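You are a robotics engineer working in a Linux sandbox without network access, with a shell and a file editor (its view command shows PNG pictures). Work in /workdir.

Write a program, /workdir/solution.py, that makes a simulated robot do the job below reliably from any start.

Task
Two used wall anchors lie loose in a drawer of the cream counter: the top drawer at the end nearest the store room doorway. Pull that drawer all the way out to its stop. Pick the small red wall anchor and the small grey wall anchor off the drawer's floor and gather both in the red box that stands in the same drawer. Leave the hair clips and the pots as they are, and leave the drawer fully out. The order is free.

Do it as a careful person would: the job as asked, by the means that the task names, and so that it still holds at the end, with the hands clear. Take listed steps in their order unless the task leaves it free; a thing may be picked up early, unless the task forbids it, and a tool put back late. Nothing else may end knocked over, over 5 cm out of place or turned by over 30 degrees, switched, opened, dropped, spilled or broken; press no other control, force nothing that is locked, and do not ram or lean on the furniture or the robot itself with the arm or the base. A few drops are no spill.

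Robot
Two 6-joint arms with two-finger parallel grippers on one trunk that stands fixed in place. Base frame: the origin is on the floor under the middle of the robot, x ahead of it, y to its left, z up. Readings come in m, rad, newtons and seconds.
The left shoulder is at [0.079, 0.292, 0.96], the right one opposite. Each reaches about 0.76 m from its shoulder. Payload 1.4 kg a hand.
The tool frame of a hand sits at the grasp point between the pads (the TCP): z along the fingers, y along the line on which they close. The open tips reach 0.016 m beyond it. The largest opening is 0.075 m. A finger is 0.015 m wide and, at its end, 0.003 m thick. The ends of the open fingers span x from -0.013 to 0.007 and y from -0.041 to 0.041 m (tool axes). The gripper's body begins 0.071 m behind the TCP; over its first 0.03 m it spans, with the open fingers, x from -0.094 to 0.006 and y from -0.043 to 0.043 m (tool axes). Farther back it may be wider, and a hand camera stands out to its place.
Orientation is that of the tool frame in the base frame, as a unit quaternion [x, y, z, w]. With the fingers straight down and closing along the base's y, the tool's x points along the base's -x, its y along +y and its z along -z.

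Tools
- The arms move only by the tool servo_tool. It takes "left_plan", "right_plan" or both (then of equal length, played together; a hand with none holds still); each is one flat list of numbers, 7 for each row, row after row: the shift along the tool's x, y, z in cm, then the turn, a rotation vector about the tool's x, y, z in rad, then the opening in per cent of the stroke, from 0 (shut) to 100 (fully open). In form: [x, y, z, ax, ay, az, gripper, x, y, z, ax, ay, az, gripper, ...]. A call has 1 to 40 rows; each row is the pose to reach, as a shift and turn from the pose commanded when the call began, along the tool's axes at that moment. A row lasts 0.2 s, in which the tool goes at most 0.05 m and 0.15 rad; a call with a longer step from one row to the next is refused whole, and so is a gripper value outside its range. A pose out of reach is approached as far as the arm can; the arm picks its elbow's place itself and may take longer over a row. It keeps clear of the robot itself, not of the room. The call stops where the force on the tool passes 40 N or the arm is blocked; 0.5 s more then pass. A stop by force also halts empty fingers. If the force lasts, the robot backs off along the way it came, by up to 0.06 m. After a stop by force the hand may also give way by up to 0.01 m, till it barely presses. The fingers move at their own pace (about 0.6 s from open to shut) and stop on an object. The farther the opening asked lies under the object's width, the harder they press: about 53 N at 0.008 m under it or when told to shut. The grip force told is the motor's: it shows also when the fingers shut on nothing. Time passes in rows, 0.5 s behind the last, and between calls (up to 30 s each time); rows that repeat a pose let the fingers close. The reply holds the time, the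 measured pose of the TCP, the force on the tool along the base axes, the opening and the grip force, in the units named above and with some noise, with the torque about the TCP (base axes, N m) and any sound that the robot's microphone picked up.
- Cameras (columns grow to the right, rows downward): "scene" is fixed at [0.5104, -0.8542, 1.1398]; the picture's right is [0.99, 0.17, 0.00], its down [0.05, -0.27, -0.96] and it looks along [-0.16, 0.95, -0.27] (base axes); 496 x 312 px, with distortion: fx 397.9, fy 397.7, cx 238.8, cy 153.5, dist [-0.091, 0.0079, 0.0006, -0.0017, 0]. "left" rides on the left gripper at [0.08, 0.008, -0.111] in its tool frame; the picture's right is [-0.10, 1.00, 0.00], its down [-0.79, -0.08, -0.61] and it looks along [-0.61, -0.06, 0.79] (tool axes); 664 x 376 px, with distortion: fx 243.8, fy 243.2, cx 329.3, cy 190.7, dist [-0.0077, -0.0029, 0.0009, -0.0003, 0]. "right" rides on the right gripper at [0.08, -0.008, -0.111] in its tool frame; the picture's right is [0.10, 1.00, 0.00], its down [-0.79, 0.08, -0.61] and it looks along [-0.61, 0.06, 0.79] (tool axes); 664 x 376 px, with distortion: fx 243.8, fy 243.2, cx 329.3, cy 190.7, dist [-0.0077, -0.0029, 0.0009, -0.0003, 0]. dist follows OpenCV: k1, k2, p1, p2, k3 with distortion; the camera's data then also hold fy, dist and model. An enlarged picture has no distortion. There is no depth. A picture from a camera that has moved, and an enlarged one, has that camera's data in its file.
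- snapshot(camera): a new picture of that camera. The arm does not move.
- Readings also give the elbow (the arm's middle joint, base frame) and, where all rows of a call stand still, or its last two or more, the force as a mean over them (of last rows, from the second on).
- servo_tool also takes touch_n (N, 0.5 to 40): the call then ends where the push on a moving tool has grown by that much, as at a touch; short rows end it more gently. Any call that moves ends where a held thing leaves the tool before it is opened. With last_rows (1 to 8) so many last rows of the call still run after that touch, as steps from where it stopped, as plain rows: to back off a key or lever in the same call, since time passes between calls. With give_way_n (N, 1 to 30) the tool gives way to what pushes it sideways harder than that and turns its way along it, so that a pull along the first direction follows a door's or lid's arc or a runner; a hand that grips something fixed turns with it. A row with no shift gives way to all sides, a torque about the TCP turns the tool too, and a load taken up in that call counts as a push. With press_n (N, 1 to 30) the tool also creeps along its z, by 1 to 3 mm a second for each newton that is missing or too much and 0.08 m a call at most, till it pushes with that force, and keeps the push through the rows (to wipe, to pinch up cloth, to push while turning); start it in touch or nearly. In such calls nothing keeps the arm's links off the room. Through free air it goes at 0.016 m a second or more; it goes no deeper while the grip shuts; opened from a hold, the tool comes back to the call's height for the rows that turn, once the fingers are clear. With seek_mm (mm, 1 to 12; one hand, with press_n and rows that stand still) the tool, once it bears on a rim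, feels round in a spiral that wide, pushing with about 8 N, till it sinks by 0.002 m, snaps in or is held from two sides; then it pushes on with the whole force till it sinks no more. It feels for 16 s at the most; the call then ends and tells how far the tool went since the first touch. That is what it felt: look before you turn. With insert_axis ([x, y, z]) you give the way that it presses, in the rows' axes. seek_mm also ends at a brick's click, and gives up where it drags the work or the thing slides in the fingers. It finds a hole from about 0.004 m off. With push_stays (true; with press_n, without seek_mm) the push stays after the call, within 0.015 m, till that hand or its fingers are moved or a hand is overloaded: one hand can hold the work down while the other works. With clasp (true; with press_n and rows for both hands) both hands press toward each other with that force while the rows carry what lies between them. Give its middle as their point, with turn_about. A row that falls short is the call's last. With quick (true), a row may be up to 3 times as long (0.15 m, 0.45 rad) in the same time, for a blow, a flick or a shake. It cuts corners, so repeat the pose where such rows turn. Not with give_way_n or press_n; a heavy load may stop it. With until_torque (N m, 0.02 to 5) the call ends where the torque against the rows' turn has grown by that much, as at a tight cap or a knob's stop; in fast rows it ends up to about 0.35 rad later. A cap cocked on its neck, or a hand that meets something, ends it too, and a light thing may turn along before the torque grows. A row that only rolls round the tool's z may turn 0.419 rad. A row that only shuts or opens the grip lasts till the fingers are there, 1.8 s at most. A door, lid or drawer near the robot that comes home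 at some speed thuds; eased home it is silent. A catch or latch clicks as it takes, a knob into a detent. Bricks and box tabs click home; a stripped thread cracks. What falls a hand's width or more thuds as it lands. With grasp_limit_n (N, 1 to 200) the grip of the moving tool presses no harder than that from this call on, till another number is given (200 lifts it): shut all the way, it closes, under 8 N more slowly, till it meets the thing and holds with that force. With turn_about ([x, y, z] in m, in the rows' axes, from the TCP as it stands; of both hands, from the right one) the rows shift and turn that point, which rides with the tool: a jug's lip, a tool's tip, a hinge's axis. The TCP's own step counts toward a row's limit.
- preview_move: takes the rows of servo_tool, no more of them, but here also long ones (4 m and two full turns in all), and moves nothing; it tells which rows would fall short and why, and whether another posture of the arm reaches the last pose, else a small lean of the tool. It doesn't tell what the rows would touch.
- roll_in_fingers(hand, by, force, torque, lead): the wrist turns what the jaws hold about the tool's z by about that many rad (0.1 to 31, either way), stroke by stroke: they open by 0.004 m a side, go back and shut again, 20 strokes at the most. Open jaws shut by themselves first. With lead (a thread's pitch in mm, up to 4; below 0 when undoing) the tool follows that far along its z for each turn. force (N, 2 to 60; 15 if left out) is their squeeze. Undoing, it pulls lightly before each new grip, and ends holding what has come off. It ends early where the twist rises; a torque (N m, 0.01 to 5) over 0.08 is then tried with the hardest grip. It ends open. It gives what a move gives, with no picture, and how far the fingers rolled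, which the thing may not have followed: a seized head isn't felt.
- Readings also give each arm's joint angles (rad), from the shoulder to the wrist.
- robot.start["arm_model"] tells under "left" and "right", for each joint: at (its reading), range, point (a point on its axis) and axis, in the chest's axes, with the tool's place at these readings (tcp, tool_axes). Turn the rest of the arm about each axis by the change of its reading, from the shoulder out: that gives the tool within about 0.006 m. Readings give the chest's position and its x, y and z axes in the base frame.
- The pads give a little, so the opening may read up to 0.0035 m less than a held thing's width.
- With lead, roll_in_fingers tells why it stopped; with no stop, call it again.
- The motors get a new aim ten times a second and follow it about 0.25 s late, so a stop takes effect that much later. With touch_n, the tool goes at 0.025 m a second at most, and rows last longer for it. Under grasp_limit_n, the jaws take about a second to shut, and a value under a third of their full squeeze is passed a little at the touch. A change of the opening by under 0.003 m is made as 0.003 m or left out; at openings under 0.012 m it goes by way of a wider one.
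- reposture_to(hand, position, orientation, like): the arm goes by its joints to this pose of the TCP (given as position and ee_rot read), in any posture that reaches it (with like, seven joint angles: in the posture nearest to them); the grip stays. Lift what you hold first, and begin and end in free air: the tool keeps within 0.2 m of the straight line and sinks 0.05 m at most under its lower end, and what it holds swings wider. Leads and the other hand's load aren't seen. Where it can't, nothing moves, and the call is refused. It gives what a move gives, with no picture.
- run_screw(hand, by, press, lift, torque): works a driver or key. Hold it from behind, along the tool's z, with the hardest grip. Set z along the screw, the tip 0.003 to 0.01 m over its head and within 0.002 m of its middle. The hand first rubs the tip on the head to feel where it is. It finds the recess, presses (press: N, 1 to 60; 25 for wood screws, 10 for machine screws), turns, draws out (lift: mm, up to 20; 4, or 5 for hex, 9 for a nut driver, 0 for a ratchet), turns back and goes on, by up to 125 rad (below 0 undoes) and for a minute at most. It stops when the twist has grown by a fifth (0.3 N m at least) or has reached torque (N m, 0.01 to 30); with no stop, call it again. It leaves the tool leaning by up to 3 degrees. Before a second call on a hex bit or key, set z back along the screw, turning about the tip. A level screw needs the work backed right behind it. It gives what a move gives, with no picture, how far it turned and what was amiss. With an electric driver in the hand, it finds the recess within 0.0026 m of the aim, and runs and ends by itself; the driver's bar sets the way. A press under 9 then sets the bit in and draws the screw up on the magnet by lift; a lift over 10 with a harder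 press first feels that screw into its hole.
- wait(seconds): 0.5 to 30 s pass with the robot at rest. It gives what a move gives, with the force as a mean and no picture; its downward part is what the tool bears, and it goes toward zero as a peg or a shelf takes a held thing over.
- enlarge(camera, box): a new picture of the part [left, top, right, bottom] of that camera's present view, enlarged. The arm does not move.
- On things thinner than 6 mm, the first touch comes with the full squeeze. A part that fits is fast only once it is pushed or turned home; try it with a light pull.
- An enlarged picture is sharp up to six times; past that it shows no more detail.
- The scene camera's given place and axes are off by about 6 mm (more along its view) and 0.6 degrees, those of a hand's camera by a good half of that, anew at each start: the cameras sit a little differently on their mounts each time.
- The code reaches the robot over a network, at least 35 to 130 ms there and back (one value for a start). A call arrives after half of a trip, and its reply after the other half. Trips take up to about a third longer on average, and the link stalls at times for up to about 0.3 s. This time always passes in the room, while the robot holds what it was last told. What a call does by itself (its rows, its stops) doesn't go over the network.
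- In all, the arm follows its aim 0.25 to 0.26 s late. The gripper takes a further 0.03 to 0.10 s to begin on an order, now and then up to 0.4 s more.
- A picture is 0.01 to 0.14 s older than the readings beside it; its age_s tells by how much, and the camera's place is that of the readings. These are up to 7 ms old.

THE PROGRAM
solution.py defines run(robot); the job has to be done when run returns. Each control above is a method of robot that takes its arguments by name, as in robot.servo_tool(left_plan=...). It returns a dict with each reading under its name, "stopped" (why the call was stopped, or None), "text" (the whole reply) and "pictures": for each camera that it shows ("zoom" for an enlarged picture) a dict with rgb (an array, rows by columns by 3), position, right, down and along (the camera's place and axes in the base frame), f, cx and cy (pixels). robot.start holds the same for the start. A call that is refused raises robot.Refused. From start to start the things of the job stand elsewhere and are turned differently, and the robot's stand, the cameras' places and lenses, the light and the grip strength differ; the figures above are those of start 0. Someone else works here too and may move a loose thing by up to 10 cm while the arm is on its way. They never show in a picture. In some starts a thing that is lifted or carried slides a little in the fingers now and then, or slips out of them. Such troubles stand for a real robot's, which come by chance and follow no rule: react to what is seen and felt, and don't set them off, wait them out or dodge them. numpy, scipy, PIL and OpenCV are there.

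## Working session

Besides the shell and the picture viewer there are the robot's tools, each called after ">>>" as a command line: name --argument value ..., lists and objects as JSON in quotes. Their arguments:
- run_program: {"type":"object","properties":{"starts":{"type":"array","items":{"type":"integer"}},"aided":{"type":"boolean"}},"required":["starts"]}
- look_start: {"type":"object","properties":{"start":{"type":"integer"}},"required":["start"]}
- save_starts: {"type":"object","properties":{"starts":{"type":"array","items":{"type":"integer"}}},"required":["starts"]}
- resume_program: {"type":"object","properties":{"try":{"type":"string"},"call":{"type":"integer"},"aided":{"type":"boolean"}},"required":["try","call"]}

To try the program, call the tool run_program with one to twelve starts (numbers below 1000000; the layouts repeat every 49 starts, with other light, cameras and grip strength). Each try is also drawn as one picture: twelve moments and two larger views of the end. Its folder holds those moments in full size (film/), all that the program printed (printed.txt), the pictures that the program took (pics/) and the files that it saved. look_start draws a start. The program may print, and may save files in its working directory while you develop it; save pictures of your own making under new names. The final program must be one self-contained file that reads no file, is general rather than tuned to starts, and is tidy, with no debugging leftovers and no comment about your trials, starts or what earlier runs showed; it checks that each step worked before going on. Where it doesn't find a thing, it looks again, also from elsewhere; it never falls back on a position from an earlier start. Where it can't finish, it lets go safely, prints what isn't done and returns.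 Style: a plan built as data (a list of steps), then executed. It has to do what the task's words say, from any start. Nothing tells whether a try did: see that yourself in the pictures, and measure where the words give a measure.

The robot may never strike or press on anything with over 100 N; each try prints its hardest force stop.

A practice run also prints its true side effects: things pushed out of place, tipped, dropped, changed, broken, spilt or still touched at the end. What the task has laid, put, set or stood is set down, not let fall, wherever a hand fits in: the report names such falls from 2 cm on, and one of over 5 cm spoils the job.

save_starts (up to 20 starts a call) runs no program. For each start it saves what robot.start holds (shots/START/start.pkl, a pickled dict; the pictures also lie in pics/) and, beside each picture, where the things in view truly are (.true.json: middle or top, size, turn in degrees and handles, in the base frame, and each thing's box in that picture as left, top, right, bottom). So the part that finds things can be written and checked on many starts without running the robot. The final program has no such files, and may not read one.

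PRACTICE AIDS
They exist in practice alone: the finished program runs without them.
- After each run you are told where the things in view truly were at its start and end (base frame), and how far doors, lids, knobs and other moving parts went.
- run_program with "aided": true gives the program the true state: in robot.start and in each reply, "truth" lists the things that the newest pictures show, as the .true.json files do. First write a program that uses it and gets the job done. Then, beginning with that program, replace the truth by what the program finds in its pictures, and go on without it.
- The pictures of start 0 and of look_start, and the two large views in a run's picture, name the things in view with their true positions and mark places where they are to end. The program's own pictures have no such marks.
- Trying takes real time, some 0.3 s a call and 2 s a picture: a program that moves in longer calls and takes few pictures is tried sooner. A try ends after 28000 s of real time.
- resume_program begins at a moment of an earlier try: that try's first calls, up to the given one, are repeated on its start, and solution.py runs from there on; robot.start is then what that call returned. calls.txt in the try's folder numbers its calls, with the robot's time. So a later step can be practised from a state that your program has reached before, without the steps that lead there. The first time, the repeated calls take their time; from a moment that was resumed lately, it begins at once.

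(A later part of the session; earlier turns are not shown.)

```bash
cd /workdir; sed -n 1,420p src/e_task.py
```

```text
# ------------------------------------------------------------------------------------------------------ the job

HANDLE_OPENING, HOOK_Z = 0.038, 0.821
STAND_OFF, HOVER, LAST_LOOK, CARRY = 0.13, 0.058, 0.015, 0.062
TOUCH, SQUEEZE, LET_GO = 20, 25, 0.009

Pinch = namedtuple("Pinch", "turns skews rolls offsets opening width cost")
Grasp = namedtuple("Grasp", "colour hand pose pinch sink sweep cost")

LEANS = np.arange(-20, 46, 5)
ACROSS = Pinch([0, 180], np.arange(-30, 31, 10), np.arange(-24, 25, 4), np.linspace(-0.01, 0.01, 5),
               0.028, 2 * ANCHOR_RADIUS, 0)
END_TO_END = Pinch([90, -90], np.arange(-15, 16, 5), np.arange(-9, 10, 3), np.linspace(-0.006, 0.006, 9),
                   0.064, ANCHOR_LENGTH, 2)
PINCHES = [ACROSS, ACROSS._replace(opening=0.02, cost=0.5), END_TO_END, END_TO_END._replace(opening=0.053, cost=2.8)]
SHUT = Pinch(ACROSS.turns, ACROSS.skews, np.arange(-36, 37, 6), [-0.008, 0, 0.008], 0, 0, 0.5)
SWEEPS = 0.04, 0.05, 0.03, 0.02


def rise(sweep):
    """The way up from a grasp; before a sweep it keeps off what the anchor lies against."""
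    return UP if sweep is None else UP + 0.25 * unit(sweep)


class Job(Hands):
    """The steps of the job and the checks of their results. A step that cannot go on raises Trouble."""

    def __init__(self, robot):
        super().__init__(robot)
        self.grasp, self.tried, self.viewpoints, self.stop = None, [], [], np.inf

    def find_counter(self):
        lookouts = [None] + [(x, lean, turn) for x, lean in ((0.31, 20), (0.25, 5)) for turn in (0, 30, -30)]
        waiting = list(SIDE)
        for lookout in lookouts:
            for hand in list(waiting):
                if lookout is not None:
                    x, lean, turn = lookout
                    goal = frame([x, 0.19 * SIDE[hand], 1.02], hand_axes([turn, lean, 0]))
                    self.play(hand, [np.linspace(arm_joints(hand, self.aim[hand]), arm_joints(hand, goal), 10)])
                if self.look(hand):
                    waiting.remove(hand)
            if self.estimate.located and (lookout is not None or not waiting):
                return
        raise Trouble("the counter is not in sight")

    def most_out(self):
        """How far the drawer can come before its front would meet the robot's beam."""
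        outs = np.arange(0.1, TRAVEL + 0.0005, 0.001)
        corners = grid(FACE - outs, [-HALF_FRONT, HALF_FRONT], [PANEL_TOP])
        ahead = carried(inv(self.estimate.robot_frame()), corners)[:, 0].reshape(-1, 2).min(1)
        return outs[ahead > BEAM[1, 0]].max(initial=0.1)

    def plan_pull(self):
        """The hand and the poses with which to take the handle and pull it as far as there is room for the hand."""
        now, plans = self.estimate.out, []
        distances = 0.33, 0.3, 0.27, 0.24, 0.21
        for hand, side, first, last, far in product(SIDE, (1, -1), (45, 35, 55), (20, 30), distances):
            outs = np.linspace(now, far, 6)
            leans = np.interp(outs, [0.08, far], [first, last])
            poses = frame(grid(-outs, [0], [HANDLE_Z]), hand_axes(side * grid([-90], [0], leans)))
            q, room = self.estimate.joints(hand, np.r_[[poses[0] @ pose((0, 0, -0.1))], poses])
            if far > now and far < self.most_out() - 0.02 and room.min() > 0.03:
                merit = far + min(room.min(), 0.25) / 2 - abs(first - 45) / 500 - last / 2000
                plans.append((merit, hand, poses, q, outs))
        for _, hand, poses, q, outs in sorted(plans, key=lambda plan: -plan[0]):
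            beam = block_distance(arm_balls(hand, q[-1], HANDLE_OPENING)[0], BEAM[None]).min()
            gaps = [self.clearance(hand, row, HANDLE_OPENING, np.r_[furniture(out), surroundings(out)[1:]])
                    for row, out in zip(q[1:], outs)]
            if beam > 0.045 and min(gaps) > 0.003:
                return hand, poses
        raise Trouble("no hand reaches the drawer's handle")

    def pull_handle(self):
        hand, poses = self.plan_pull()
        self.use(hand)
        for back in 0.1, 0.14, 0.08:
            self.travel(hand, poses[0] @ pose((0, 0, -back)), HANDLE_OPENING)
            if self.look(hand):
                break
        else:
            raise Trouble("the handle is not where it was seen")
        poses[0, 0, 3] = -self.estimate.out
        self.settle(hand, poses[0] @ pose((0, 0, -0.03)), 0.003, speed=0.1)
        try:
            self.settle(hand, poses[0], 0.005, touch_n=TOUCH)
            if not 0.006 < self.grip(hand, 0, grasp_limit_n=200) < 0.014:
                raise Trouble("the fingers missed the handle")
            self.play(hand, [self.estimate.joints(hand, np.r_[[self.aimed(hand)], poses[1:]])[0]], speed=0.07)
            self.estimate.set_out(-self.tool(hand)[0, 3], 0.005 if self.width(hand) > 0.006 else 0.05)
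            self.slide(hand, self.tool(hand))
        finally:
            self.grip(hand, HANDLE_OPENING)
            self.back_off(hand, -0.04 * self.tool(hand)[:3, 2])
        self.look(hand)

    def draw_to_stop(self):
        """The handle ends up too near the robot for a hand, so the last stretch is pulled from behind the front."""
        most = self.most_out()
        if most < TRAVEL - 0.015 and self.estimate.out > most - 0.01:
            raise Trouble("the robot's own frame stands in the drawer's way")
        tries = grid([0, 0.06, -0.06], [0, 8, 16])

        def hooked(behind, high=HOOK_Z):
            return frame(np.c_[np.full(len(tries), PANEL_BACK + behind), tries[:, 0], np.full(len(tries), high)],
                         hand_axes(np.outer(tries[:, 1], [0, 1, 0])))

        way, plans = np.stack([hooked(0.035 - self.estimate.out, high) for high in (0.9, HOOK_Z)], 1), {}
        for hand in SIDE:
            cost = np.abs(tries) @ [2, 0.05] + 0.5 * (hand in self.parked) + self.strain(hand, hooked(-most))
            plans[hand] = self.cheapest(hand, way, cost, lambda q: self.clearance(hand, q, 0, self.blocks()),
                                        0.012, 0.004)
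        hand = min(plans, key=lambda h: plans[h][1])
        choice = plans[hand][0]
        if choice is None:
            raise Trouble("no hand reaches behind the drawer's front")
        self.use(hand)
        self.travel(hand, way[choice, 0], 0)
        self.look(hand)
        self.settle(hand, hooked(0.035 - self.estimate.out, 0.9)[choice], 0.008)
        self.settle(hand, hooked(0.035 - self.estimate.out)[choice], 0.008, speed=0.08)
        reached = self.estimate.out - 0.01
        for aim in np.arange(max(self.estimate.out, most - 0.02), most + 0.11, 0.015):
            stopped = self.slide(hand, hooked(FINGER_FRONT - aim)[choice], speed=0.05)
            edge = carried(self.tool(hand), np.array([[FINGER_FRONT, 0, HOOK_Z - PANEL_TOP]]))[0]
            before, reached = reached, PANEL_BACK - edge[0]
            stalled = stopped or (reached > most - 0.012 and reached - before < 0.004 and aim > reached + 0.03)
            if stalled:
                break
        self.estimate.set_out(min(reached, TRAVEL), 0.006)
        self.back_off(hand, [0.03, 0, 0], 0.08 * UP)
        if not self.look(hand):
            self.survey(self.open_floor())
        if stalled and self.estimate.out > TRAVEL - 0.006:
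            self.stop = min(self.estimate.out, TRAVEL)

    def is_fully_out(self):
        return self.estimate.out > self.stop - 0.003

    def open_floor(self):
        """The floor that is not under the worktop, without what the box and the pots stand on."""
        floor = MAP[..., 0] < self.estimate.out + TOP_FRONT
        for outline in self.contents.outlines():
            floor &= norm(MAP - outline[:, :2].mean(0)) > np.ptp(outline[:, :2], axis=0).mean() / 2 + 0.018
        return floor

    def covered(self, hand, poses, spots):
        """Whether the furniture, the box or a pot hides each spot from the camera, at each pose of the hand."""
        blocks = np.r_[furniture(self.estimate.out), self.contents.blocks() - [self.estimate.out, 0, 0]]
        return hidden((poses @ self.estimate.mount[hand])[:, None, :3, 3], spots, blocks)

    def survey(self, wanted):
        """Looks from a new place from which most of the wanted part of the floor is in sight."""
        spots = at_height(INSIDE[::14, ::14][wanted[::14, ::14]], LYING) - [self.estimate.out, 0, 0]
        tries = grid([0.1, 0.17, 0.24, 0.31], np.linspace(-0.18, 0.18, 7), [0.92, 0.97],
                     np.arange(-75, 76, 25), [0, 12, 25], [0])
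        poses = frame(tries[:, :3] - [self.estimate.out, 0, 0], hand_axes(tries[:, 3:]))
        plans = {}
        for hand in SIDE:
            view, cameras = self.last_view[hand], poses @ self.estimate.mount[hand]
            view.mask_hand(self.estimate.mount[hand], 0)
            eyes = cameras[:, None, :3, 3]
            shown = view.in_sight(view.pixels(spots, cameras)) & ~self.covered(hand, poses, spots)
            worth = (shown * np.minimum(0.36 / norm(spots - eyes), 1) ** 2).sum(1) / max(len(spots), 1)
            again = sum(np.exp(-(norm(eyes[:, 0] - eye) / 0.06) ** 2) for eye in self.viewpoints[-4:])
            plans[hand] = self.cheapest(hand, poses[:, None], 4 * (1 - worth) + again + self.swing_cost(hand, poses),
                                        lambda q: self.clearance(hand, q, 0, self.blocks()), 0.03, 0.015)
        hand = min(plans, key=lambda h: plans[h][1])
        if plans[hand][0] is None:
            raise Trouble("no hand can look into the drawer")
        self.use(hand)
        self.travel(hand, poses[plans[hand][0]], 0)
        self.look(hand)
        self.viewpoints.append(self.last_view[hand].pose[:3, 3])

    def search(self, found):
        """Looks over the whole floor, view by view, till `found` says so."""
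        self.contents.unseen[:] = True
        for _ in range(5):
            wanted = self.contents.unseen & self.open_floor()
            if found() or wanted.sum() < 600:
                break
            self.survey(wanted)
        return found()

    def look_over(self):
        """Shows whether the drawer has crept in or an anchor still lies on its floor."""
        self.estimate.doubt_drawer(0.003)
        self.survey(self.open_floor())

    def pinch_poses(self, anchor, pinch):
        """Poses for a pinch, with the tip of one open finger on the floor; their costs, and how far they sink as the
        fingers shut."""
        turn, skew, lean, roll, off = grid(pinch.turns, pinch.skews, LEANS, pinch.rolls, pinch.offsets).T
        axes = hand_axes(np.c_[np.degrees(anchor.angle) + turn + skew, lean, roll])
        height = -(finger_tips(pinch.width) @ axes[:, 2].T).min(0)
        depth = (height - ANCHOR_RADIUS) / -axes[:, 2, 2]
        aside = off[:, None] * heading(anchor.angle + np.radians(turn))
        middle = at_height(anchor.centre - [self.estimate.out, 0], LYING)
        poses = frame(middle + aside - depth[:, None] * axes[..., 2], axes)
        cost = pinch.cost + (skew / 22) ** 2 + ((lean - 8) / 35) ** 2 + (roll / 14) ** 2 + (off / 0.011) ** 2
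        if pinch.width == ANCHOR_LENGTH:
            ends = middle + np.outer([-0.5, 0.5], ANCHOR_LENGTH * heading(anchor.angle))
            x, _, z = carried(inv(poses), ends).T
            bite = np.min([TIP - z, FINGER_FRONT - x, x - np.interp(z, FINGER_Z, FINGER_BACK)], (0, 1))
            cost += np.where(bite < 0.0015, np.inf, 5 * (1 - bite / ANCHOR_RADIUS) ** 2)
        sink = (pinch.opening - pinch.width) / 2 * np.abs(axes[:, 2, 1])
        self.tries = np.c_[turn + skew, lean, roll, off]  # DEV
        return shifted(poses, sink[:, None] * UP), cost, sink

    def ways_out(self, anchor, things):
        """For each length of sweep, the shift over bare floor that leaves the anchor most room, and its cost."""
        turn, skew = grid([90, -90], SHUT.skews).T
        for length in SWEEPS:
            shifts = length * heading(anchor.angle + np.radians(turn + skew))
            paths = anchor_points(anchor) + shifts[:, None, None] * np.linspace(0.25, 1, 6)[:, None, None]
            walls, apart = wall_gap(paths).min(-1), things(paths).min(-1)
            roof = self.estimate.out + TOP_FRONT - anchor.centre[0] - shifts[:, 0]
            cramped = np.maximum(1 - np.c_[walls[:, -1], apart[:, -1], roof] / [0.05, 0.03, 0.11], 0) @ [2, 1, 2]
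            cost = cramped + 5 * length + 20 * np.maximum(shifts[:, 0] + 0.005, 0) + (skew / 60) ** 2
            cost[np.minimum(walls, apart).min(1) < ANCHOR_RADIUS + 0.001] = np.inf
            if np.isfinite(cost.min()):
                yield shifts[cost.argmin()], cost.min()

    def sweep_poses(self, anchor, sweep):
        """Poses with the shut fingertips on the floor behind the anchor, and their costs."""
        backs = np.linspace(0.001, 0.009, 5)
        turn, skew, lean, roll, off, back = grid(SHUT.turns, SHUT.skews, LEANS[::2], SHUT.rolls, SHUT.offsets, backs).T
        axes, along = hand_axes(np.c_[np.degrees(anchor.angle) + turn + skew, lean, roll]), heading(anchor.angle)
        across, tips = unit(sweep - sweep @ along * along), finger_tips(0) @ np.swapaxes(axes, 1, 2)
        reach = np.c_[tips.mean(1) @ along - off, (tips @ across).max(1) + back, tips[..., 2].min(1)]
        poses = frame(at_height(anchor.centre - [self.estimate.out, 0], FLOOR) - reach @ [along, across, UP], axes)
        cost = SHUT.cost + (axes[..., 1] @ along / 0.4) ** 2 + ((lean - 8) / 50) ** 2 + (roll / 50) ** 2
        self.tries = np.c_[turn + skew, lean, roll, off, back]  # DEV
        return poses, cost + (off / 0.015) ** 2 + ((backs[-1] - back) / 0.006) ** 2

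    def approaches(self, anchor, things):
        """Pinches and sweeps: the fingers' setting, poses, costs, sinks, the sweep, and shifts that must be clear."""
        for pinch in PINCHES:
            yield pinch, *self.pinch_poses(anchor, pinch), None, np.outer([0, 0.025, HOVER], UP)
        swept = sum(tried.sweep is not None for tried in self.tried)
        for sweep, extra in self.ways_out(anchor, things):
            poses, cost = self.sweep_poses(anchor, sweep)
            ahead = 0.006 * unit(sweep)
            yield SHUT, poses, cost + extra + swept, 0 * cost, sweep, (ahead, sweep + ahead, HOVER * rise(sweep))

    def plan_grasp(self, seen, colour):
        """The best way to pinch the anchor or to sweep it clear, if any; ways that were tried count for less."""
        anchor, best = seen._replace(centre=seen.centre - into_wall(seen)), None
        things, blocks = self.contents.distance(spare=seen), self.blocks(floor=False)
        points = anchor_points(anchor) - [self.estimate.out, 0, 0]
        for pinch, poses, own, sink, sweep, shifts in self.approaches(anchor, things):
            ways = np.stack([shifted(poses, by) for by in shifts], 1)
            for hand in SIDE if best is None or own.min() < best.cost else ():
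                cost = own + self.swing_cost(hand, ways[:, 2]) + 0.6 * self.covered(hand, ways[:, 1], points).mean(1)
                for tried in self.tried:
                    cost += 0.6 * (tried.hand == hand) * np.exp(-(norm(between(tried.pose, poses)[:, 3:]) / 0.4) ** 2)
                k, cost = self.cheapest(hand, ways, cost,
                                        lambda q: self.clearance(hand, q, pinch.opening, blocks, things),
                                        0.008, 0.001, best.cost if best else np.inf)
                if k is not None:
                    goal = shifted(poses[k], at_height(into_wall(seen), 0))
                    best = Grasp(colour, hand, goal, pinch, sink[k], sweep, cost)
                    self.note = self.tries[k]  # DEV
        return best

    def stand_off(self, hand, hover):
        """The highest pose above this one that is in reach and clear."""
        poses = shifted(hover, np.linspace(STAND_OFF - HOVER, 0, 6)[:, None] * UP)
        q, room = self.estimate.joints(hand, poses)
        fine = (room > 0.04) & (self.clearance(hand, q, 0.03, self.blocks()) > 0.008)
        return poses[fine.argmax() if fine.any() else -1]

    def close_in(self, colour):
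        """Comes down over the anchor and looks at each height; gives the grasp, or None if the anchor is elsewhere."""
        anchor = self.contents.anchors[colour]
        grasp = self.plan_grasp(anchor, colour)
        if grasp is None:
            self.survey(norm(MAP - anchor.centre) < 0.05)
            raise Trouble("there is no room to take the anchor")
        hand, goal, opening = grasp.hand, grasp.pose, grasp.pinch.opening
        self.use(hand)
        near = self.is_above(hand, goal, STAND_OFF, 0.06, 0.6)
        for height in (HOVER, LAST_LOOK) if near else (STAND_OFF, HOVER, LAST_LOOK):
            hover = shifted(goal, HOVER * rise(grasp.sweep))
            if height == STAND_OFF:
                self.travel(hand, self.stand_off(hand, hover), opening)
            elif height == HOVER and not self.is_above(hand, hover, 0, 0.012, 0.15):
                self.travel(hand, hover, opening, speed=0.12)
            else:
                self.settle(hand, hover, 0.007, opening=opening)
            if height == LAST_LOOK:
                self.settle(hand, shifted(goal, LAST_LOOK * UP), 0.003, touch_n=TOUCH)
            if not self.look(hand):
                self.survey(norm(MAP - anchor.centre) < 0.05)
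                return None
            seen = self.contents.anchors[colour]
            if seen is None or not lies_as(seen, anchor):
                return None
            goal = shifted(grasp.pose, at_height(seen.centre - anchor.centre, 0))
        return grasp._replace(pose=goal)

    def line_up(self, colour):
        contents = self.contents
        for _ in range(6):
            if not self.search(lambda: contents.anchors[colour] is not None and contents.box is not None):
                raise Trouble("the red box is not in sight" if contents.box is None else "the anchor is not in sight")
            if (anchor := contents.anchors[colour]).sightings < 2:
                self.survey(norm(MAP - anchor.centre) < 0.05)
                if contents.anchors[colour] is anchor:
                    contents.anchors[colour] = None
            elif (grasp := self.close_in(colour)) is not None and contents.box is not None:
                return grasp
        raise Trouble("the anchor could not be lined up")

    def touch_down(self, hand, goal, press):
        """Goes down to the goal, with the command leading as it does now and `press` metres farther."""
        for _ in range(2):
            miss = goal[:3, 3] - self.tool(hand)[:3, 3]
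            self.slide(hand, shifted(self.aimed(hand), miss - press * UP), touch_n=TOUCH)
            above = self.tool(hand)[2, 3] - goal[2, 3]
            if not 0.003 < above < 0.014:
                break
        return above

    def holds(self):
        grasp = self.grasp
        if grasp is None or self.opening[grasp.hand] > 0:
            return False
        return -0.005 < self.width(grasp.hand) - grasp.pinch.width < 0.003

    def check_hold(self):
        if not self.holds():
            raise Trouble("the anchor has slipped out of the fingers")

    def load_points(self):
        """Where in the drawer the anchor is, or would be, that the hand took."""
        hand = self.grasp.hand
        return carried(self.tool(hand), self.load[hand]) + [self.estimate.out, 0, 0]

    def glide(self, hand, goal):
        """Goes level toward the goal, with the command leading as it does now."""
        miss = goal[:3, 3] - self.tool(hand)[:3, 3]
        self.slide(hand, shifted(self.aimed(hand), miss * [1, 1, 0]), speed=0.025)

    def sweep_clear(self, grasp):
        """Brings the shut fingers down along what the anchor lies against, and sweeps it into the open."""
        hand, anchors = grasp.hand, self.contents.anchors
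        behind, ahead = shifted(grasp.pose, -0.003 * unit(grasp.sweep)), shifted(grasp.pose, grasp.sweep)
        self.tried.append(grasp)
        self.glide(hand, behind)
        if self.touch_down(hand, behind, 0.008) < 0.011:
            self.glide(hand, ahead)
            self.glide(hand, ahead)
        self.back_off(hand, HOVER * UP)
        expected, anchors[grasp.colour] = anchors[grasp.colour].centre + grasp.sweep[:2], None
        self.survey(norm(MAP - expected) < 0.03)

    def take(self, colour):
        for _ in range(3):
            if (grasp := self.line_up(colour)).sweep is None:
                break
            self.sweep_clear(grasp)
        else:
            raise Trouble("the anchor does not come into the open")
        hand, contents = grasp.hand, self.contents
        self.tried.append(grasp)
        if self.touch_down(hand, grasp.pose, 0.005 + grasp.sink) > 0.005:
            self.back_off(hand, HOVER * UP)
            raise Trouble("the fingers did not reach the drawer's floor")
        self.grip(hand, grasp.pinch.width + 0.006)
        self.grip(hand, 0, grasp_limit_n=SQUEEZE)
        load = carried(inv(self.tool(hand)), anchor_points(contents.anchors[colour]) - [self.estimate.out, 0, 0])
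        self.grasp, contents.anchors[colour] = grasp, None
        contents.boxed.pop(colour, None)
        if not self.holds():
            self.grip(hand, grasp.pinch.opening)
            self.back_off(hand, HOVER * UP)
            raise Trouble("the fingers missed the anchor")
        self.load[hand] = load * [1, grasp.pinch.width == ANCHOR_LENGTH, 1]

    def plan_release(self):
        """The best pose in which to lay what the hand holds on the box's floor, beside what lies there. Only where
        the hand does not fit that deep does it stay a little higher."""
        hand, box, boxed = self.grasp.hand, self.contents.box, list(self.contents.boxed.values())
        things, blocks = self.contents.distance(), self.blocks(floor=False)
        opening, load = self.grasp.pinch.width + LET_GO, self.load[hand]
        tries = grid(np.linspace(-0.024, 0.024, 5), np.linspace(-0.018, 0.018, 5), np.arange(-180, 180, 15),
                     np.arange(-20, 41, 10), np.arange(-20, 21, 10))
        axes = hand_axes(tries[:, 2:] + [np.degrees(box[2]) % 15, 0, 0])
        places = carried(box_frame(box), at_height(tries[:, :2], 0))[:, :2] - (axes @ load.mean(0))[:, :2]
        laid = carried(inv(box_frame(box)) @ frame(at_height(places, 0), axes), load)[..., :2]
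        cost = (axes[:, 2] @ unit(load[-1] - load[0]) / 0.35) ** 2 + (tries[:, 4] / 30) ** 2
        cost += 0 if boxed else 0.3 * (1 - np.abs(tries[:, 0]) / 0.024)
        for other in boxed:
            cost += 1.5 * np.maximum(1 - norm(laid[:, :, None] - other[:, :2]).min((1, 2)) / 0.028, 0)
        tips, under = (finger_tips(opening) @ axes[:, 2].T).min(0), (load @ axes[:, 2].T).min(0) - ANCHOR_RADIUS
        best, limit = None, np.inf
        for above, extra in (0.002, 0), (0.009, 0.3), (0.015, 1), (0.03, 5):
            if extra < limit:
                heights = BOX_FLOOR + np.maximum(0.002 - tips, above - under)
                poses = frame(np.c_[places - [self.estimate.out, 0], heights], axes)
                ways = np.stack([shifted(poses, up * UP) for up in (0, 0.02, 0.04, CARRY)], 1)
                k, limit = self.cheapest(hand, ways, cost + extra + 2 * self.swing_cost(hand, ways[:, -1]),
                                         lambda q: self.clearance(hand, q, opening, blocks, things),
                                         0.012, 0.001, limit)
                best = best if k is None else poses[k]
                self.note = self.note if k is None else np.r_[tries[k], 1000 * above, limit]  # DEV
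        if best is None:
            raise Trouble("there is no room to reach into the box")
        return best

    def carry_to_box(self):
        """Carries the anchor low to the box, following that if it has moved; gives the pose to let go in."""
        hand, contents, goal = self.grasp.hand, self.contents, self.plan_release()
        self.slide(hand, shifted(self.grasp.pose, (CARRY + 0.006) * UP), speed=0.09)
        for _ in range(4):
            self.check_hold()
            box = contents.box
            self.travel(hand, shifted(goal, CARRY * UP), speed=0.12)
```

```bash
cd /workdir; sed -n 420,540p src/e_task.py; cat tools/dev.py
```

```text
            self.travel(hand, shifted(goal, CARRY * UP), speed=0.12)
            self.look(hand)
            self.check_hold()
            if contents.box is None:
                break
            if same_place(contents.box, box):
                return shifted(goal, at_height(contents.box[:2] - box[:2], 0))
            goal = self.plan_release()
        raise Trouble("the red box is not where it was seen")

    def lower(self, goal):
        """Sets the anchor down; tells how far above the goal the hand came to rest."""
        hand = self.grasp.hand
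        if self.tool(hand)[2, 3] > goal[2, 3] + 0.02:
            self.settle(hand, shifted(goal, (CARRY - 0.008) * UP), 0.005)
            self.settle(hand, shifted(goal, 0.016 * UP), 0.005, touch_n=TOUCH)
        return self.touch_down(hand, goal, 0.001)

    def let_go(self):
        """Opens the fingers and rises. An anchor that left them over the box is booked as lying in it."""
        grasp, contents = self.grasp, self.contents
        if contents.box is not None:
            points = carried(inv(box_frame(contents.box)), self.load_points())
            if (np.abs(points.mean(0)[:2]) < BOX_HALF + 0.01).all():
                contents.boxed[grasp.colour] = points
        self.load[grasp.hand] = NOTHING
        self.grip(grasp.hand, grasp.pinch.width + LET_GO)
        self.back_off(grasp.hand, max(FLOOR + TIP + CARRY + 0.015 - self.tool(grasp.hand)[2, 3], 0) * UP)

    def look_for_stray(self, colour):
        self.search(lambda: self.contents.anchors[colour] is not None)

    def gather(self, colour):
        self.take(colour)
        if self.lower(self.carry_to_box()) > 0.015:
            raise Trouble("the anchor could not be set down")
        self.check_hold()
        box = self.contents.box
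        self.let_go()
        self.tried.clear()
        self.look(self.grasp.hand)
        if self.contents.box is None or not same_place(self.contents.box, box):
            self.look_for_stray(colour)

    def recover(self):
        """After trouble, an anchor that is still held is laid back where it was taken, and one that fell is sought."""
        grasp = self.grasp
        if grasp is None or not len(self.load[grasp.hand]):
            return
        with suppress(Trouble):
            if self.holds() and not self.is_above(grasp.hand, grasp.pose, CARRY, 0.012, 0.15):
                self.travel(grasp.hand, shifted(grasp.pose, CARRY * UP), speed=0.12)
            if self.holds():
                self.lower(grasp.pose)
        self.let_go()
        self.look_for_stray(grasp.colour)

    def withdraw(self):
        for hand in sorted(SIDE, key=lambda h: h in self.parked):
            self.park(hand)

    def is_gathered(self, colour):
        return colour in self.contents.boxed and self.contents.anchors[colour] is None


Step = namedtuple("Step", "name action done tries needed")


def gather_step(colour):
    return Step(f"put the {colour} anchor in the box", lambda job: job.gather(colour),
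                lambda job: job.is_gathered(colour), 5, False)


WORK = [
    Step("find the cream counter", Job.find_counter, lambda job: job.estimate.located, 1, True),
    Step("pull the drawer out by its handle", Job.pull_handle, lambda job: job.estimate.out > 0.17, 3, True),
    Step("bring the drawer to its stop", Job.draw_to_stop, Job.is_fully_out, 3, False),
    gather_step("red"),
    gather_step("grey"),
]
REVIEW = Step("look the drawer over", Job.look_over, None, 1, False)
LEAVE = Step("take the hands away", Job.withdraw, lambda job: len(job.parked) == len(SIDE), 3, False)
PLAN = WORK + [REVIEW] + WORK


def execute(job, step):
    """Tries a step till its result checks out; gives the reason if it never does."""
    reason = "its result did not check out"
    for _ in range(step.tries):
        if step.done is not None and step.done(job):
            break
        try:
            step.action(job)
        except (Trouble, job.robot.Refused) as trouble:
            reason = str(trouble)
            print("TROUBLE", step.name, "-", reason)  # DEV
            with suppress(Trouble, job.robot.Refused):
                job.recover()
    return None if step.done is None or step.done(job) else reason


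def run(robot):
    job, reasons = Job(robot), {}
    for step in PLAN:
        reasons[step.name] = execute(job, step)
        if reasons[step.name] and step.needed:
            break
    if job.estimate.located:
        reasons[LEAVE.name] = execute(job, LEAVE)
    for step in WORK + [LEAVE]:
        if not step.done(job):
            print(f"Not done: {step.name} ({reasons.get(step.name) or 'an earlier step failed'})")


# ======== dev tail
import pickle as _pk, time as _tm, traceback as _tb
np.set_printoptions(precision=1, suppress=True, linewidth=220)
_print = print
def print(*a):
    with open('log.txt', 'a') as f: _print(*a, file=f)
    if str(a[0]).startswith(('TROUBLE', 'Not done', 'Traceback')): _print(*[str(x)[-600:] for x in a])
def _slim(rep):
    return {k: v for k, v in rep.items() if k != 'arm_model'}
class _Log:
    def __init__(s, robot):
        s.r = robot; s.start = robot.start; s.Refused = robot.Refused; s.n = 0; s.save('start', {}, robot.start)
    def save(s, name, kw, rep):
        _pk.dump((name, kw, _slim(rep)), open(f'call{s.n:03d}.pkl', 'wb')); s.n += 1
        if 'truth' in rep: s.truth = rep['truth']
    def __getattr__(s, name):
        def f(**kw):
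            rep = getattr(s.r, name)(**kw); s.save(name, kw, rep); return rep
        return f
def _wrap(cls, name, after):
    o = getattr(cls, name)
    def f(self, *a, **k):
        t = _tm.process_time(); r = o(self, *a, **k); after(self, r, _tm.process_time() - t, *a, **k); return r
    setattr(cls, name, f)
def _who():
    return '<'.join(f.name for f in _tb.extract_stack()[::-1] if f.name in Job.__dict__ or f.name in('settle','travel','back_off','grip','park'))
def _play(j, r, t, hand, legs, *a, **k):
    T = j.tool(hand); A = j.aimed(hand)
    print(f"#{j.robot.n-1} t{j.reply['clock']:.0f} {hand[0]} {_who()} legs{len(legs)} at", (T[:3, 3] + [j.estimate.out, 0, 0]) * 1000, 'lag', (T - A)[:3, 3] * 1000, '%.1fd' % np.degrees(norm(between(T, A)[3:])),
          'F', np.array(j.reply[hand + '_ft_force']), 'w %.1f' % (1000 * j.width(hand)), r or '', [k for k in j.reply if 'reach' in k or 'meet' in k or 'sound' in k or 'heard' in k] or '')
def _truth(j):
    out = []
    D = [t for t in j.robot.start.get('truth', []) if 'far right top drawer' in t['name']]
    if not D: return ''
    a = -np.array(D[0]['axis']); a /= norm(a); A = np.array([a, np.cross(UP, a), UP]).T; o = np.array(D[0]['handles'][0]) * [1, 1, 0]
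    d = [t['now'] for t in j.robot.truth if 'far right top drawer' in t['name']]
    d = d[0] if d else j.estimate.out
    for t in j.robot.truth:
        if 'anchor' in t['name'] or 'spent' in t['name']:
            X = A.T @ (np.array(t['centre']) - o) + [d, 0, 0]
            out.append('%s(%.0f %.0f %.0f y%.0f)' % (t['name'][0], *(X * 1000), (t['yaw'] - np.degrees(np.arctan2(a[1], a[0]))) % 180))
    return 'TRUE out %.1f ' % (d * 1000) + ' '.join(out)
def _look(j, r, t, hand):
    v = j.last_view[hand]; c = j.contents; f = v.fit
    print(f"#{j.robot.n-1} LOOK {hand[0]} {r} {f.found}/{f.expected} chi{f.surprise:.0f} step", f.step[:3] * 1000, np.degrees(f.step[3:6]), 'out %.1f' % (1000 * j.estimate.out), 
          '' if c.box is None else 'box(%.0f %.0f y%.0f)' % (c.box[0] * 1000, c.box[1] * 1000, np.degrees(c.box[2]) % 180),
          *['%s(%.0f %.0f y%.0f n%d)' % (k, *(a.centre * 1000), np.degrees(a.angle) % 180, a.sightings) for k, a in c.anchors.items() if a], 'pots', np.ravel(c.pots) * 1000, _truth(j), '%.1fs' % t)
    _pk.dump(dict(hand=hand, pose=v.pose, out=v.out, mount=j.estimate.mount[hand], w=j.width(hand), fitted=r), open(f'look{j.robot.n-1:03d}.pkl', 'wb'))
_wrap(Hands, 'play', _play); _wrap(Hands, 'look', _look)
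_wrap(Job, 'plan_grasp', lambda j, r, t, *a: r and print('  GRASP', r.hand, 'yaw,lean,roll', j.note[:3], 'off', j.note[3:] * 1000, 'open', r.pinch.opening, 'cost %.2f' % r.cost, '' if r.sweep is None else r.sweep * 1000, 'z %.1f' % (r.pose[2, 3] * 1000), '%.1fs' % t))
_wrap(Job, 'plan_release', lambda j, r, t: print('  RELEASE', j.note[:2] * 1000, j.note[2:], 'z %.1f' % (r[2, 3] * 1000), '%.1fs' % t))
_run = run
def run(robot):
    try: _run(_Log(robot))
    except Exception: print(_tb.format_exc())
```

```bash
cd /workdir; cat src/d_move.py; cat tools/t30.py; cat tools/g.sh tools/f.sh
```

```text
# ------------------------------------------------------------------------------------------- moving and looking

NOTHING = np.zeros((0, 3))


class Hands:
    """Moves the hands to true poses, round what is known to be in the way, and takes their pictures."""

    def __init__(self, robot):
        self.robot, self.estimate, self.contents = robot, Estimate(), Contents()
        self.reply = robot.wait(seconds=0.5)
        self.aim = {hand: self.reading(hand) for hand in SIDE}
        self.opening = {hand: STROKE for hand in SIDE}
        self.load = dict.fromkeys(SIDE, NOTHING)
        self.told_mount, self.last_view, self.parked = {}, {}, set()

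    def reading(self, hand):
        return frame(self.reply[hand + "_position"], Rotation.from_quat(self.reply[hand + "_ee_rot"]).as_matrix())

    def width(self, hand):
        return self.reply[hand + "_grip_width"]

    def tool(self, hand):
        """Where the hand truly is."""
        return self.estimate.tool(hand, arm_joints(hand, self.reading(hand)))

    def aimed(self, hand):
        """Where the hand would truly be if it had reached its command."""
        return self.estimate.tool(hand, arm_joints(hand, self.aim[hand]))

    def picture(self, hand):
        """Takes a picture and fits it to the counter; tells whether its pose can be trusted."""
        view = self.last_view[hand] = View(hand, self.robot.snapshot(camera=hand)["pictures"][hand])
        if hand not in self.told_mount:
            self.told_mount[hand] = inv(self.reading(hand)) @ view.told
            self.estimate.mount[hand] = fit_mount(view, self.told_mount[hand], self.width(hand))
        view.mask_hand(self.estimate.mount[hand], self.width(hand))
        q = arm_joints(hand, view.told @ inv(self.told_mount[hand]))
        if self.estimate.take(view, q, self.contents.blocks()):
            return True
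        return view.fit.expected < 50 and self.estimate.doubt(hand) < 0.005

    def look(self, hand):
        """Learns from a picture, or from a second one if the arm may still have swayed; tells whether it could."""
        if not self.picture(hand):
            self.reply = self.robot.wait(seconds=1.5)
            if not self.picture(hand):
                return False
        view = self.last_view[hand]
        if view.out > 0.15 and view.pose[2, 3] > BOX_RIM + 0.02:
            self.contents.update(view)
        return True

    def play(self, hand, legs, speed=0.15, opening=None, **options):
        """Runs the joint paths one after the other, easing in and out; tells why the robot stopped, if it did."""
        self.opening[hand] = self.opening[hand] if opening is None else opening
        self.parked.discard(hand)
        poses = []
        for leg in legs:
            tools = arm_chain(hand, leg)[0]
            steps = between(tools[:-1], tools[1:])
            rows = np.r_[0, np.cumsum(np.maximum(norm(steps[:, :3]) / (0.2 * speed), norm(steps[:, 3:]) / 0.11) + 1e-6)]
            marks = rows[-1] * np.sin(np.linspace(0, np.pi / 2, int(1.4 * rows[-1]) + 6)[1:]) ** 2
            poses += list(arm_chain(hand, np.transpose([np.interp(marks, rows, joint) for joint in leg.T]))[0])
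            poses.append(poses[-1])
        for first in range(0, len(poses), 40):
            batch = np.array(poses[first:first + 40])
            rows = np.c_[between(self.aim[hand], batch) * [100, 100, 100, 1, 1, 1],
                         np.full(len(batch), 100 * self.opening[hand] / STROKE)]
            self.reply = self.robot.servo_tool(**{hand + "_plan": rows.ravel().tolist()}, **options)
            if self.reply["stopped"] or norm(between(batch[-1], self.reading(hand))[:3]) > 0.04:
                self.estimate.doubt_drawer(0.02)
            if self.reply["stopped"]:
                way = np.concatenate([line(a, b) for a, b in zip([self.aim[hand], *batch], batch)])
                self.aim[hand] = way[norm(between(way, self.reading(hand)) * [1, 1, 1, 0.2, 0.2, 0.2]).argmin()]
                return self.reply["stopped"]
            self.aim[hand] = batch[-1]
        return None

    def slide(self, hand, *goals, **options):
        """Goes straight from pose to pose."""
        way = (self.aimed(hand),) + goals
        return self.play(hand, [self.estimate.joints(hand, line(a, b))[0] for a, b in zip(way, way[1:])], **options)

    def grip(self, hand, opening, **options):
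        self.slide(hand, self.aimed(hand), opening=opening, **options)
        return self.width(hand)

    def settle(self, hand, goal, tolerance, speed=0.06, **options):
        """Goes straight to a pose and then makes up for the arm's friction and sag."""
        lead, stops = np.zeros(3), 0
        for _ in range(3):
            stopped = self.slide(hand, shifted(goal, lead), speed=speed, **options)
            stops += bool(stopped)
            miss = goal[:3, 3] - self.tool(hand)[:3, 3]
            if norm(miss) < tolerance or stops > 1:
                break
            lead = lead if stopped else np.clip(lead + 0.85 * miss, -0.015, 0.015)
        if norm(miss) > (tolerance if stops > 1 else 0.018):
            raise Trouble(f"something holds up the {hand} hand")

    def back_off(self, hand, *shifts):
        """Leaves a contact by these shifts; in free air the command and the hand are then taken to agree again."""
        here = self.tool(hand)
        self.slide(hand, *[shifted(here, by) for by in np.cumsum(shifts, 0)], speed=0.1)
        if self.astray(hand):
            self.aim[hand] = self.reading(hand)

    def astray(self, hand):
        miss = between(self.aim[hand], self.reading(hand))
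        return norm(miss[:3]) > 0.015 or norm(miss[3:]) > 0.035

    def clearance(self, hand, q, opening, blocks, things=None):
        """The least gap to the blocks, the robot's own beam and the things in the drawer, at each row of joints."""
        estimate = self.estimate
        true = q + estimate.state[estimate.OFFSETS[hand]]
        centres, radii = arm_balls(hand, true, opening)
        tool = arm_chain(hand, true)[0]
        centres = np.concatenate([centres, carried(tool, self.load[hand])], -2)
        margins = 0.025 * norm(centres - tool[..., None, :3, 3])
        radii = np.r_[radii, np.full(len(self.load[hand]), ANCHOR_RADIUS)] + margins
        places = carried(estimate.arm_frame(hand), centres)
        gaps = np.minimum(block_distance(places, blocks), block_distance(centres, BEAM[None]) - 0.008)
        if things is not None:
            gaps = np.minimum(gaps, things(places + [estimate.out, 0, 0]))
        return (gaps - radii).min(-1)

    def blocks(self, floor=True):
        solid = furniture(self.estimate.out)
        return np.r_[surroundings(self.estimate.out), solid if floor else solid[:-1]]

    def route(self, hand, goal, opening):
        """The shortest clear way: draw back from here, swing by the joints, and go straight in at the goal."""
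        blocks, things = self.blocks(), self.contents.distance()

        def escapes(end):
            ways = [np.zeros(3)] + [length * way for length in (0.03, 0.07, 0.12, 0.18, 0.25) for way in (
                UP, -end[:3, 2], unit(UP + [-1, 0, 0]), unit(UP + [0.5, 0, 0]))]
            for way in ways:
                q, room = self.estimate.joints(hand, line(end, shifted(end, way), 8))
                if room.min() >= min(0.03, room[0] - 0.005):
                    yield q, norm(way), self.clearance(hand, q, opening, blocks, things)

        leaving, arriving = list(escapes(self.aimed(hand))), list(escapes(goal))
        wanted = min(0.02, leaving[0][2][0] - 0.002, arriving[0][2][0] - 0.002)
        best, best_gap = None, min(wanted, 0.004) - 1e-6
        pairs = sorted(product(leaving, arriving), key=lambda pair: pair[0][1] + pair[1][1])
        for (out, up, out_gaps), (into, down, in_gaps) in pairs:
            gap = min(out_gaps.min(), in_gaps.min())
            if gap > best_gap:
                swing = np.linspace(out[-1], into[-1], 8 + int(20 * np.abs(out[-1] - into[-1]).max()))
                gaps = self.clearance(hand, swing, opening, blocks, things)
                far = np.minimum(np.arange(len(swing)) + 30 * up, np.arange(len(swing))[::-1] + 30 * down)
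                gap = min(gap, (gaps - np.minimum(0.003 * far, max(0, 0.012 - wanted))).min())
                if gap > best_gap:
                    best, best_gap = [out] * int(up > 0) + [swing] + [into[::-1]] * int(down > 0), gap
                    if gap >= wanted:
                        break
        if best is None:
            raise Trouble(f"no clear way for the {hand} hand")
        return best

    def travel(self, hand, goal, opening=None, speed=0.17):
        opening = self.opening[hand] if opening is None else opening
        for _ in range(3):
            legs = self.route(hand, goal, max(opening, self.width(hand)))
            stopped = self.play(hand, legs, speed, opening)
            if stopped:
                raise Trouble(f"the {hand} hand was stopped: {stopped}")
            if not self.astray(hand):
                return
            self.aim[hand] = self.reading(hand)
        raise Trouble(f"the {hand} hand does not reach its goal")

    def is_above(self, hand, goal, height, beside, turned):
        tool = self.tool(hand)
        miss = tool[:3, 3] - goal[:3, 3]
        return miss[2] < height + 0.015 and norm(miss[:2]) < beside and norm(between(goal, tool)[3:]) < turned

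    def park(self, hand):
        """Puts the hand beside its shoulder, clear of the counter and of the other arm's work."""
        if hand not in self.parked:
            tries = grid([0.2, 0.26, 0.14], [0.42, 0.36, 0.5])
            goals = self.estimate.robot_frame() @ frame(
                np.c_[tries * [1, SIDE[hand]], np.full(len(tries), 1.03)], hand_axes([20 * SIDE[hand], 5, 0]))
            q, room = self.estimate.joints(hand, goals)
            gaps = np.minimum(self.clearance(hand, q, STROKE, self.blocks()), 0.05)
            self.travel(hand, goals[(gaps - (room < 0.05)).argmax()], speed=0.2)
            self.parked.add(hand)

    def use(self, hand):
        self.park("left" if hand == "right" else "right")

    def strain(self, hand, poses):
        """A cost that grows as a joint nears an end of its range."""
        room = self.estimate.joints(hand, poses)[1]
        return np.where(room < 0.04, np.inf, 30 * np.maximum(0.2 - room, 0) ** 2)

    def cheapest(self, hand, ways, cost, gaps, wanted, least, limit=np.inf):
        """The index and cost of the best way, each being a row of poses; `gaps` tells how clear joint angles are."""
        cost = cost + self.strain(hand, ways).max(1)
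        order, best = np.argsort(cost), (None, limit)
        for batch in np.array_split(order, 1 + len(order) // 200):
            total = cost[batch]
            for stage in range(ways.shape[1]):
                batch, total = batch[total < best[1]], total[total < best[1]]
                if len(batch):
                    gap = gaps(self.estimate.joints(hand, ways[batch, stage])[0])
                    penalty = np.where(gap < least, np.inf, 3 * np.maximum(1 - gap / wanted, 0) ** 2)
                    total = np.maximum(total, cost[batch] + penalty)
            if total.min(initial=np.inf) < best[1]:
                best = batch[total.argmin()], total.min()
        return best

    def swing_cost(self, hand, poses):
        """Favours the hand at work, and poses near the one that it has."""
        turn = np.abs(self.estimate.joints(hand, poses)[0] - arm_joints(hand, self.aim[hand])).max(-1)
        return 0.15 * np.minimum(turn, 0.3) / 0.3 + 0.05 * turn + 0.2 * (hand in self.parked)


# patch statistics on logged poses, with the logged box and pots
import sys;sys.path.insert(0,'tools')
from prog import *
import pickle,re,glob,os
def views(d):
    for l in open(d+'/log.txt'):
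        if ' LOOK ' not in l or ' True ' not in l: continue
        n=int(l.split()[0][1:]);k=pickle.load(open(f'{d}/look{n:03d}.pkl','rb'))
        if k['out']<0.15 or k['pose'][2,3]<BOX_RIM+0.02: continue
        name,kw,rep=pickle.load(open(f'{d}/call{n:03d}.pkl','rb'))
        if name!='snapshot': continue
        v=View(k['hand'],rep['pictures'][k['hand']]);v.pose,v.out=k['pose'],k['out'];v.mask_hand(k['mount'],k['w'])
        m=re.search(r'box\((-?\d+) (-?\d+) y(\d+)',l);box=None if not m else np.array([int(m[1])/1e3,int(m[2])/1e3,np.radians(int(m[3]))])
        pots=list(np.array(re.search(r'pots \[(.*?)\]',l)[1].split(),float).reshape(-1,2)/1e3)
        yield n,v,box,pots,l
def truth(d):
    st=int(re.search(r'start(\d+)',d)[1])%49;S=[]
    for e in glob.glob('runs/01[4-9]*')+glob.glob('runs/02*'):
        if int(re.search(r'start(\d+)',e)[1])%49==st and os.path.exists(e+'/log.txt'):
            for l in open(e+'/log.txt'):
                S+=[(int(x)/1e3,int(y)/1e3) for x,y,z in re.findall(r'w\((-?\d+) (-?\d+) (\d+) y',l) if int(z)<=701]
                if 'grip<take' in l: S.append(tuple(np.array(re.search(r'at \[(.*?)\]',l)[1].split(),float)[:2]/1e3))
    return np.array(sorted(set(S)))
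if __name__=='__main__':
    out=[];D=sorted(glob.glob('runs/01[4-9]*')+glob.glob('runs/02*'))[int(sys.argv[1])::2]
    for d in D:
        T=truth(d)
        for n,v,box,pots,l in views(d):
            c=Contents();c.box,c.pots=box,pots
            f=DrawerMap(v,LYING);f.debug=[]
            tall=grown(~grown(~f.red,11),12)
            for o in c.outlines(): tall|=grown(f.silhouette(o),2)
            free=f.seen&~tall
            for col in COLOURS: f.patches(col,free)
            for g in f.debug:
                if g[4]<1.5 and wall_gap(g[1])>-0.002 and g[1][0]<f.out+0.08: out.append((d[5:],n,bool(norm(T-g[1]).min()<0.014),g))
    pickle.dump(out,open('view/patches%s.pkl'%sys.argv[1],'wb'))
#!/bin/bash
# g.sh run : the log of the second anchor, short
n=$(grep -m1 "grip<let_go" runs/$1/log.txt | sed 's/#\([0-9]*\).*/\1/')
tools/lg.sh $1 $n 999 400 | grep -v "${2:-travel<\|back_off<\|<lower\|let_go\|carry_to}" | python -c "
import sys,re
prev=None
for l in sys.stdin:
    l=l.rstrip()
    if 'LOOK' in l:
        g=re.search(r'grey\(.*?\)',l);t=re.findall(r'[ws]\((\S+ \S+) (?:700|719) (\S+)\)',l);o=re.findall(r'out (\S+)',l)
        key=str(t)+str(g and g[0][:-4])
        if key!=prev or 'False' in l: print(l.split()[0],'LOOK',l.split()[2],'NOFIT' if 'False' in l else '',o,g[0] if g else '',*['(%s %s)'%x for x in t])
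        prev=key
    else: print(re.sub(r' t\d+| L1 at|<line_up<take|yaw,lean,roll | [0-9.]*s$','',l)[:150])
"
#!/bin/bash
# f.sh run from to : short log
/workdir/tools/lg.sh $1 $2 $3 330 | grep -v "${4:-settle<\|travel<\|back_off<}" | sed 's/ step \[[^]]*\] \[[^]]*\]//; s/ chi[0-9]*//; s/<line_up<take//; s/ L1 at//; s/yaw,lean,roll //; s/ [0-9.]*s$//; s/stopped in row \([0-9]*\).*/FORCE row \1/; s/put the grey anchor in the box - //' | cut -c1-180
```

```bash
cd /workdir; ls runs/023_start160 runs/023_start160/pics | head -80; grep -v '^ *$' runs/023_start160/printed.txt | tail -70 | cut -c1-260
```

```text
runs/023_start160:
call000.pkl
call001.pkl
call002.pkl
call003.pkl
call004.pkl
call005.pkl
call006.pkl
call007.pkl
call008.pkl
call009.pkl
call010.pkl
call011.pkl
call012.pkl
call013.pkl
call014.pkl
call015.pkl
call016.pkl
call017.pkl
call018.pkl
call019.pkl
call020.pkl
call021.pkl
call022.pkl
call023.pkl
call024.pkl
call025.pkl
call026.pkl
call027.pkl
call028.pkl
call029.pkl
call030.pkl
call031.pkl
call032.pkl
call033.pkl
call034.pkl
call035.pkl
call036.pkl
call037.pkl
call038.pkl
call039.pkl
call040.pkl
call041.pkl
call042.pkl
call043.pkl
call044.pkl
call045.pkl
call046.pkl
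call047.pkl
call048.pkl
call049.pkl
call050.pkl
call051.pkl
call052.pkl
call053.pkl
call054.pkl
call055.pkl
call056.pkl
call057.pkl
call058.pkl
call059.pkl
call060.pkl
call061.pkl
call062.pkl
call063.pkl
call064.pkl
call065.pkl
call066.pkl
call067.pkl
call068.pkl
call069.pkl
call070.pkl
call071.pkl
call072.pkl
call073.pkl
call074.pkl
call075.pkl
call076.pkl
call077.pkl
call078.pkl
TROUBLE put the grey anchor in the box - the anchor is not in sight
TROUBLE put the grey anchor in the box - the anchor is not in sight
TROUBLE put the grey anchor in the box - the anchor is not in sight
TROUBLE put the grey anchor in the box - the anchor is not in sight
TROUBLE put the grey anchor in the box - the anchor is not in sight
TROUBLE put the grey anchor in the box - the anchor is not in sight
TROUBLE put the grey anchor in the box - the anchor is not in sight
TROUBLE put the grey anchor in the box - the anchor is not in sight
TROUBLE put the grey anchor in the box - the anchor is not in sight
TROUBLE put the grey anchor in the box - the anchor is not in sight
Not done: put the grey anchor in the box (the anchor is not in sight)
```

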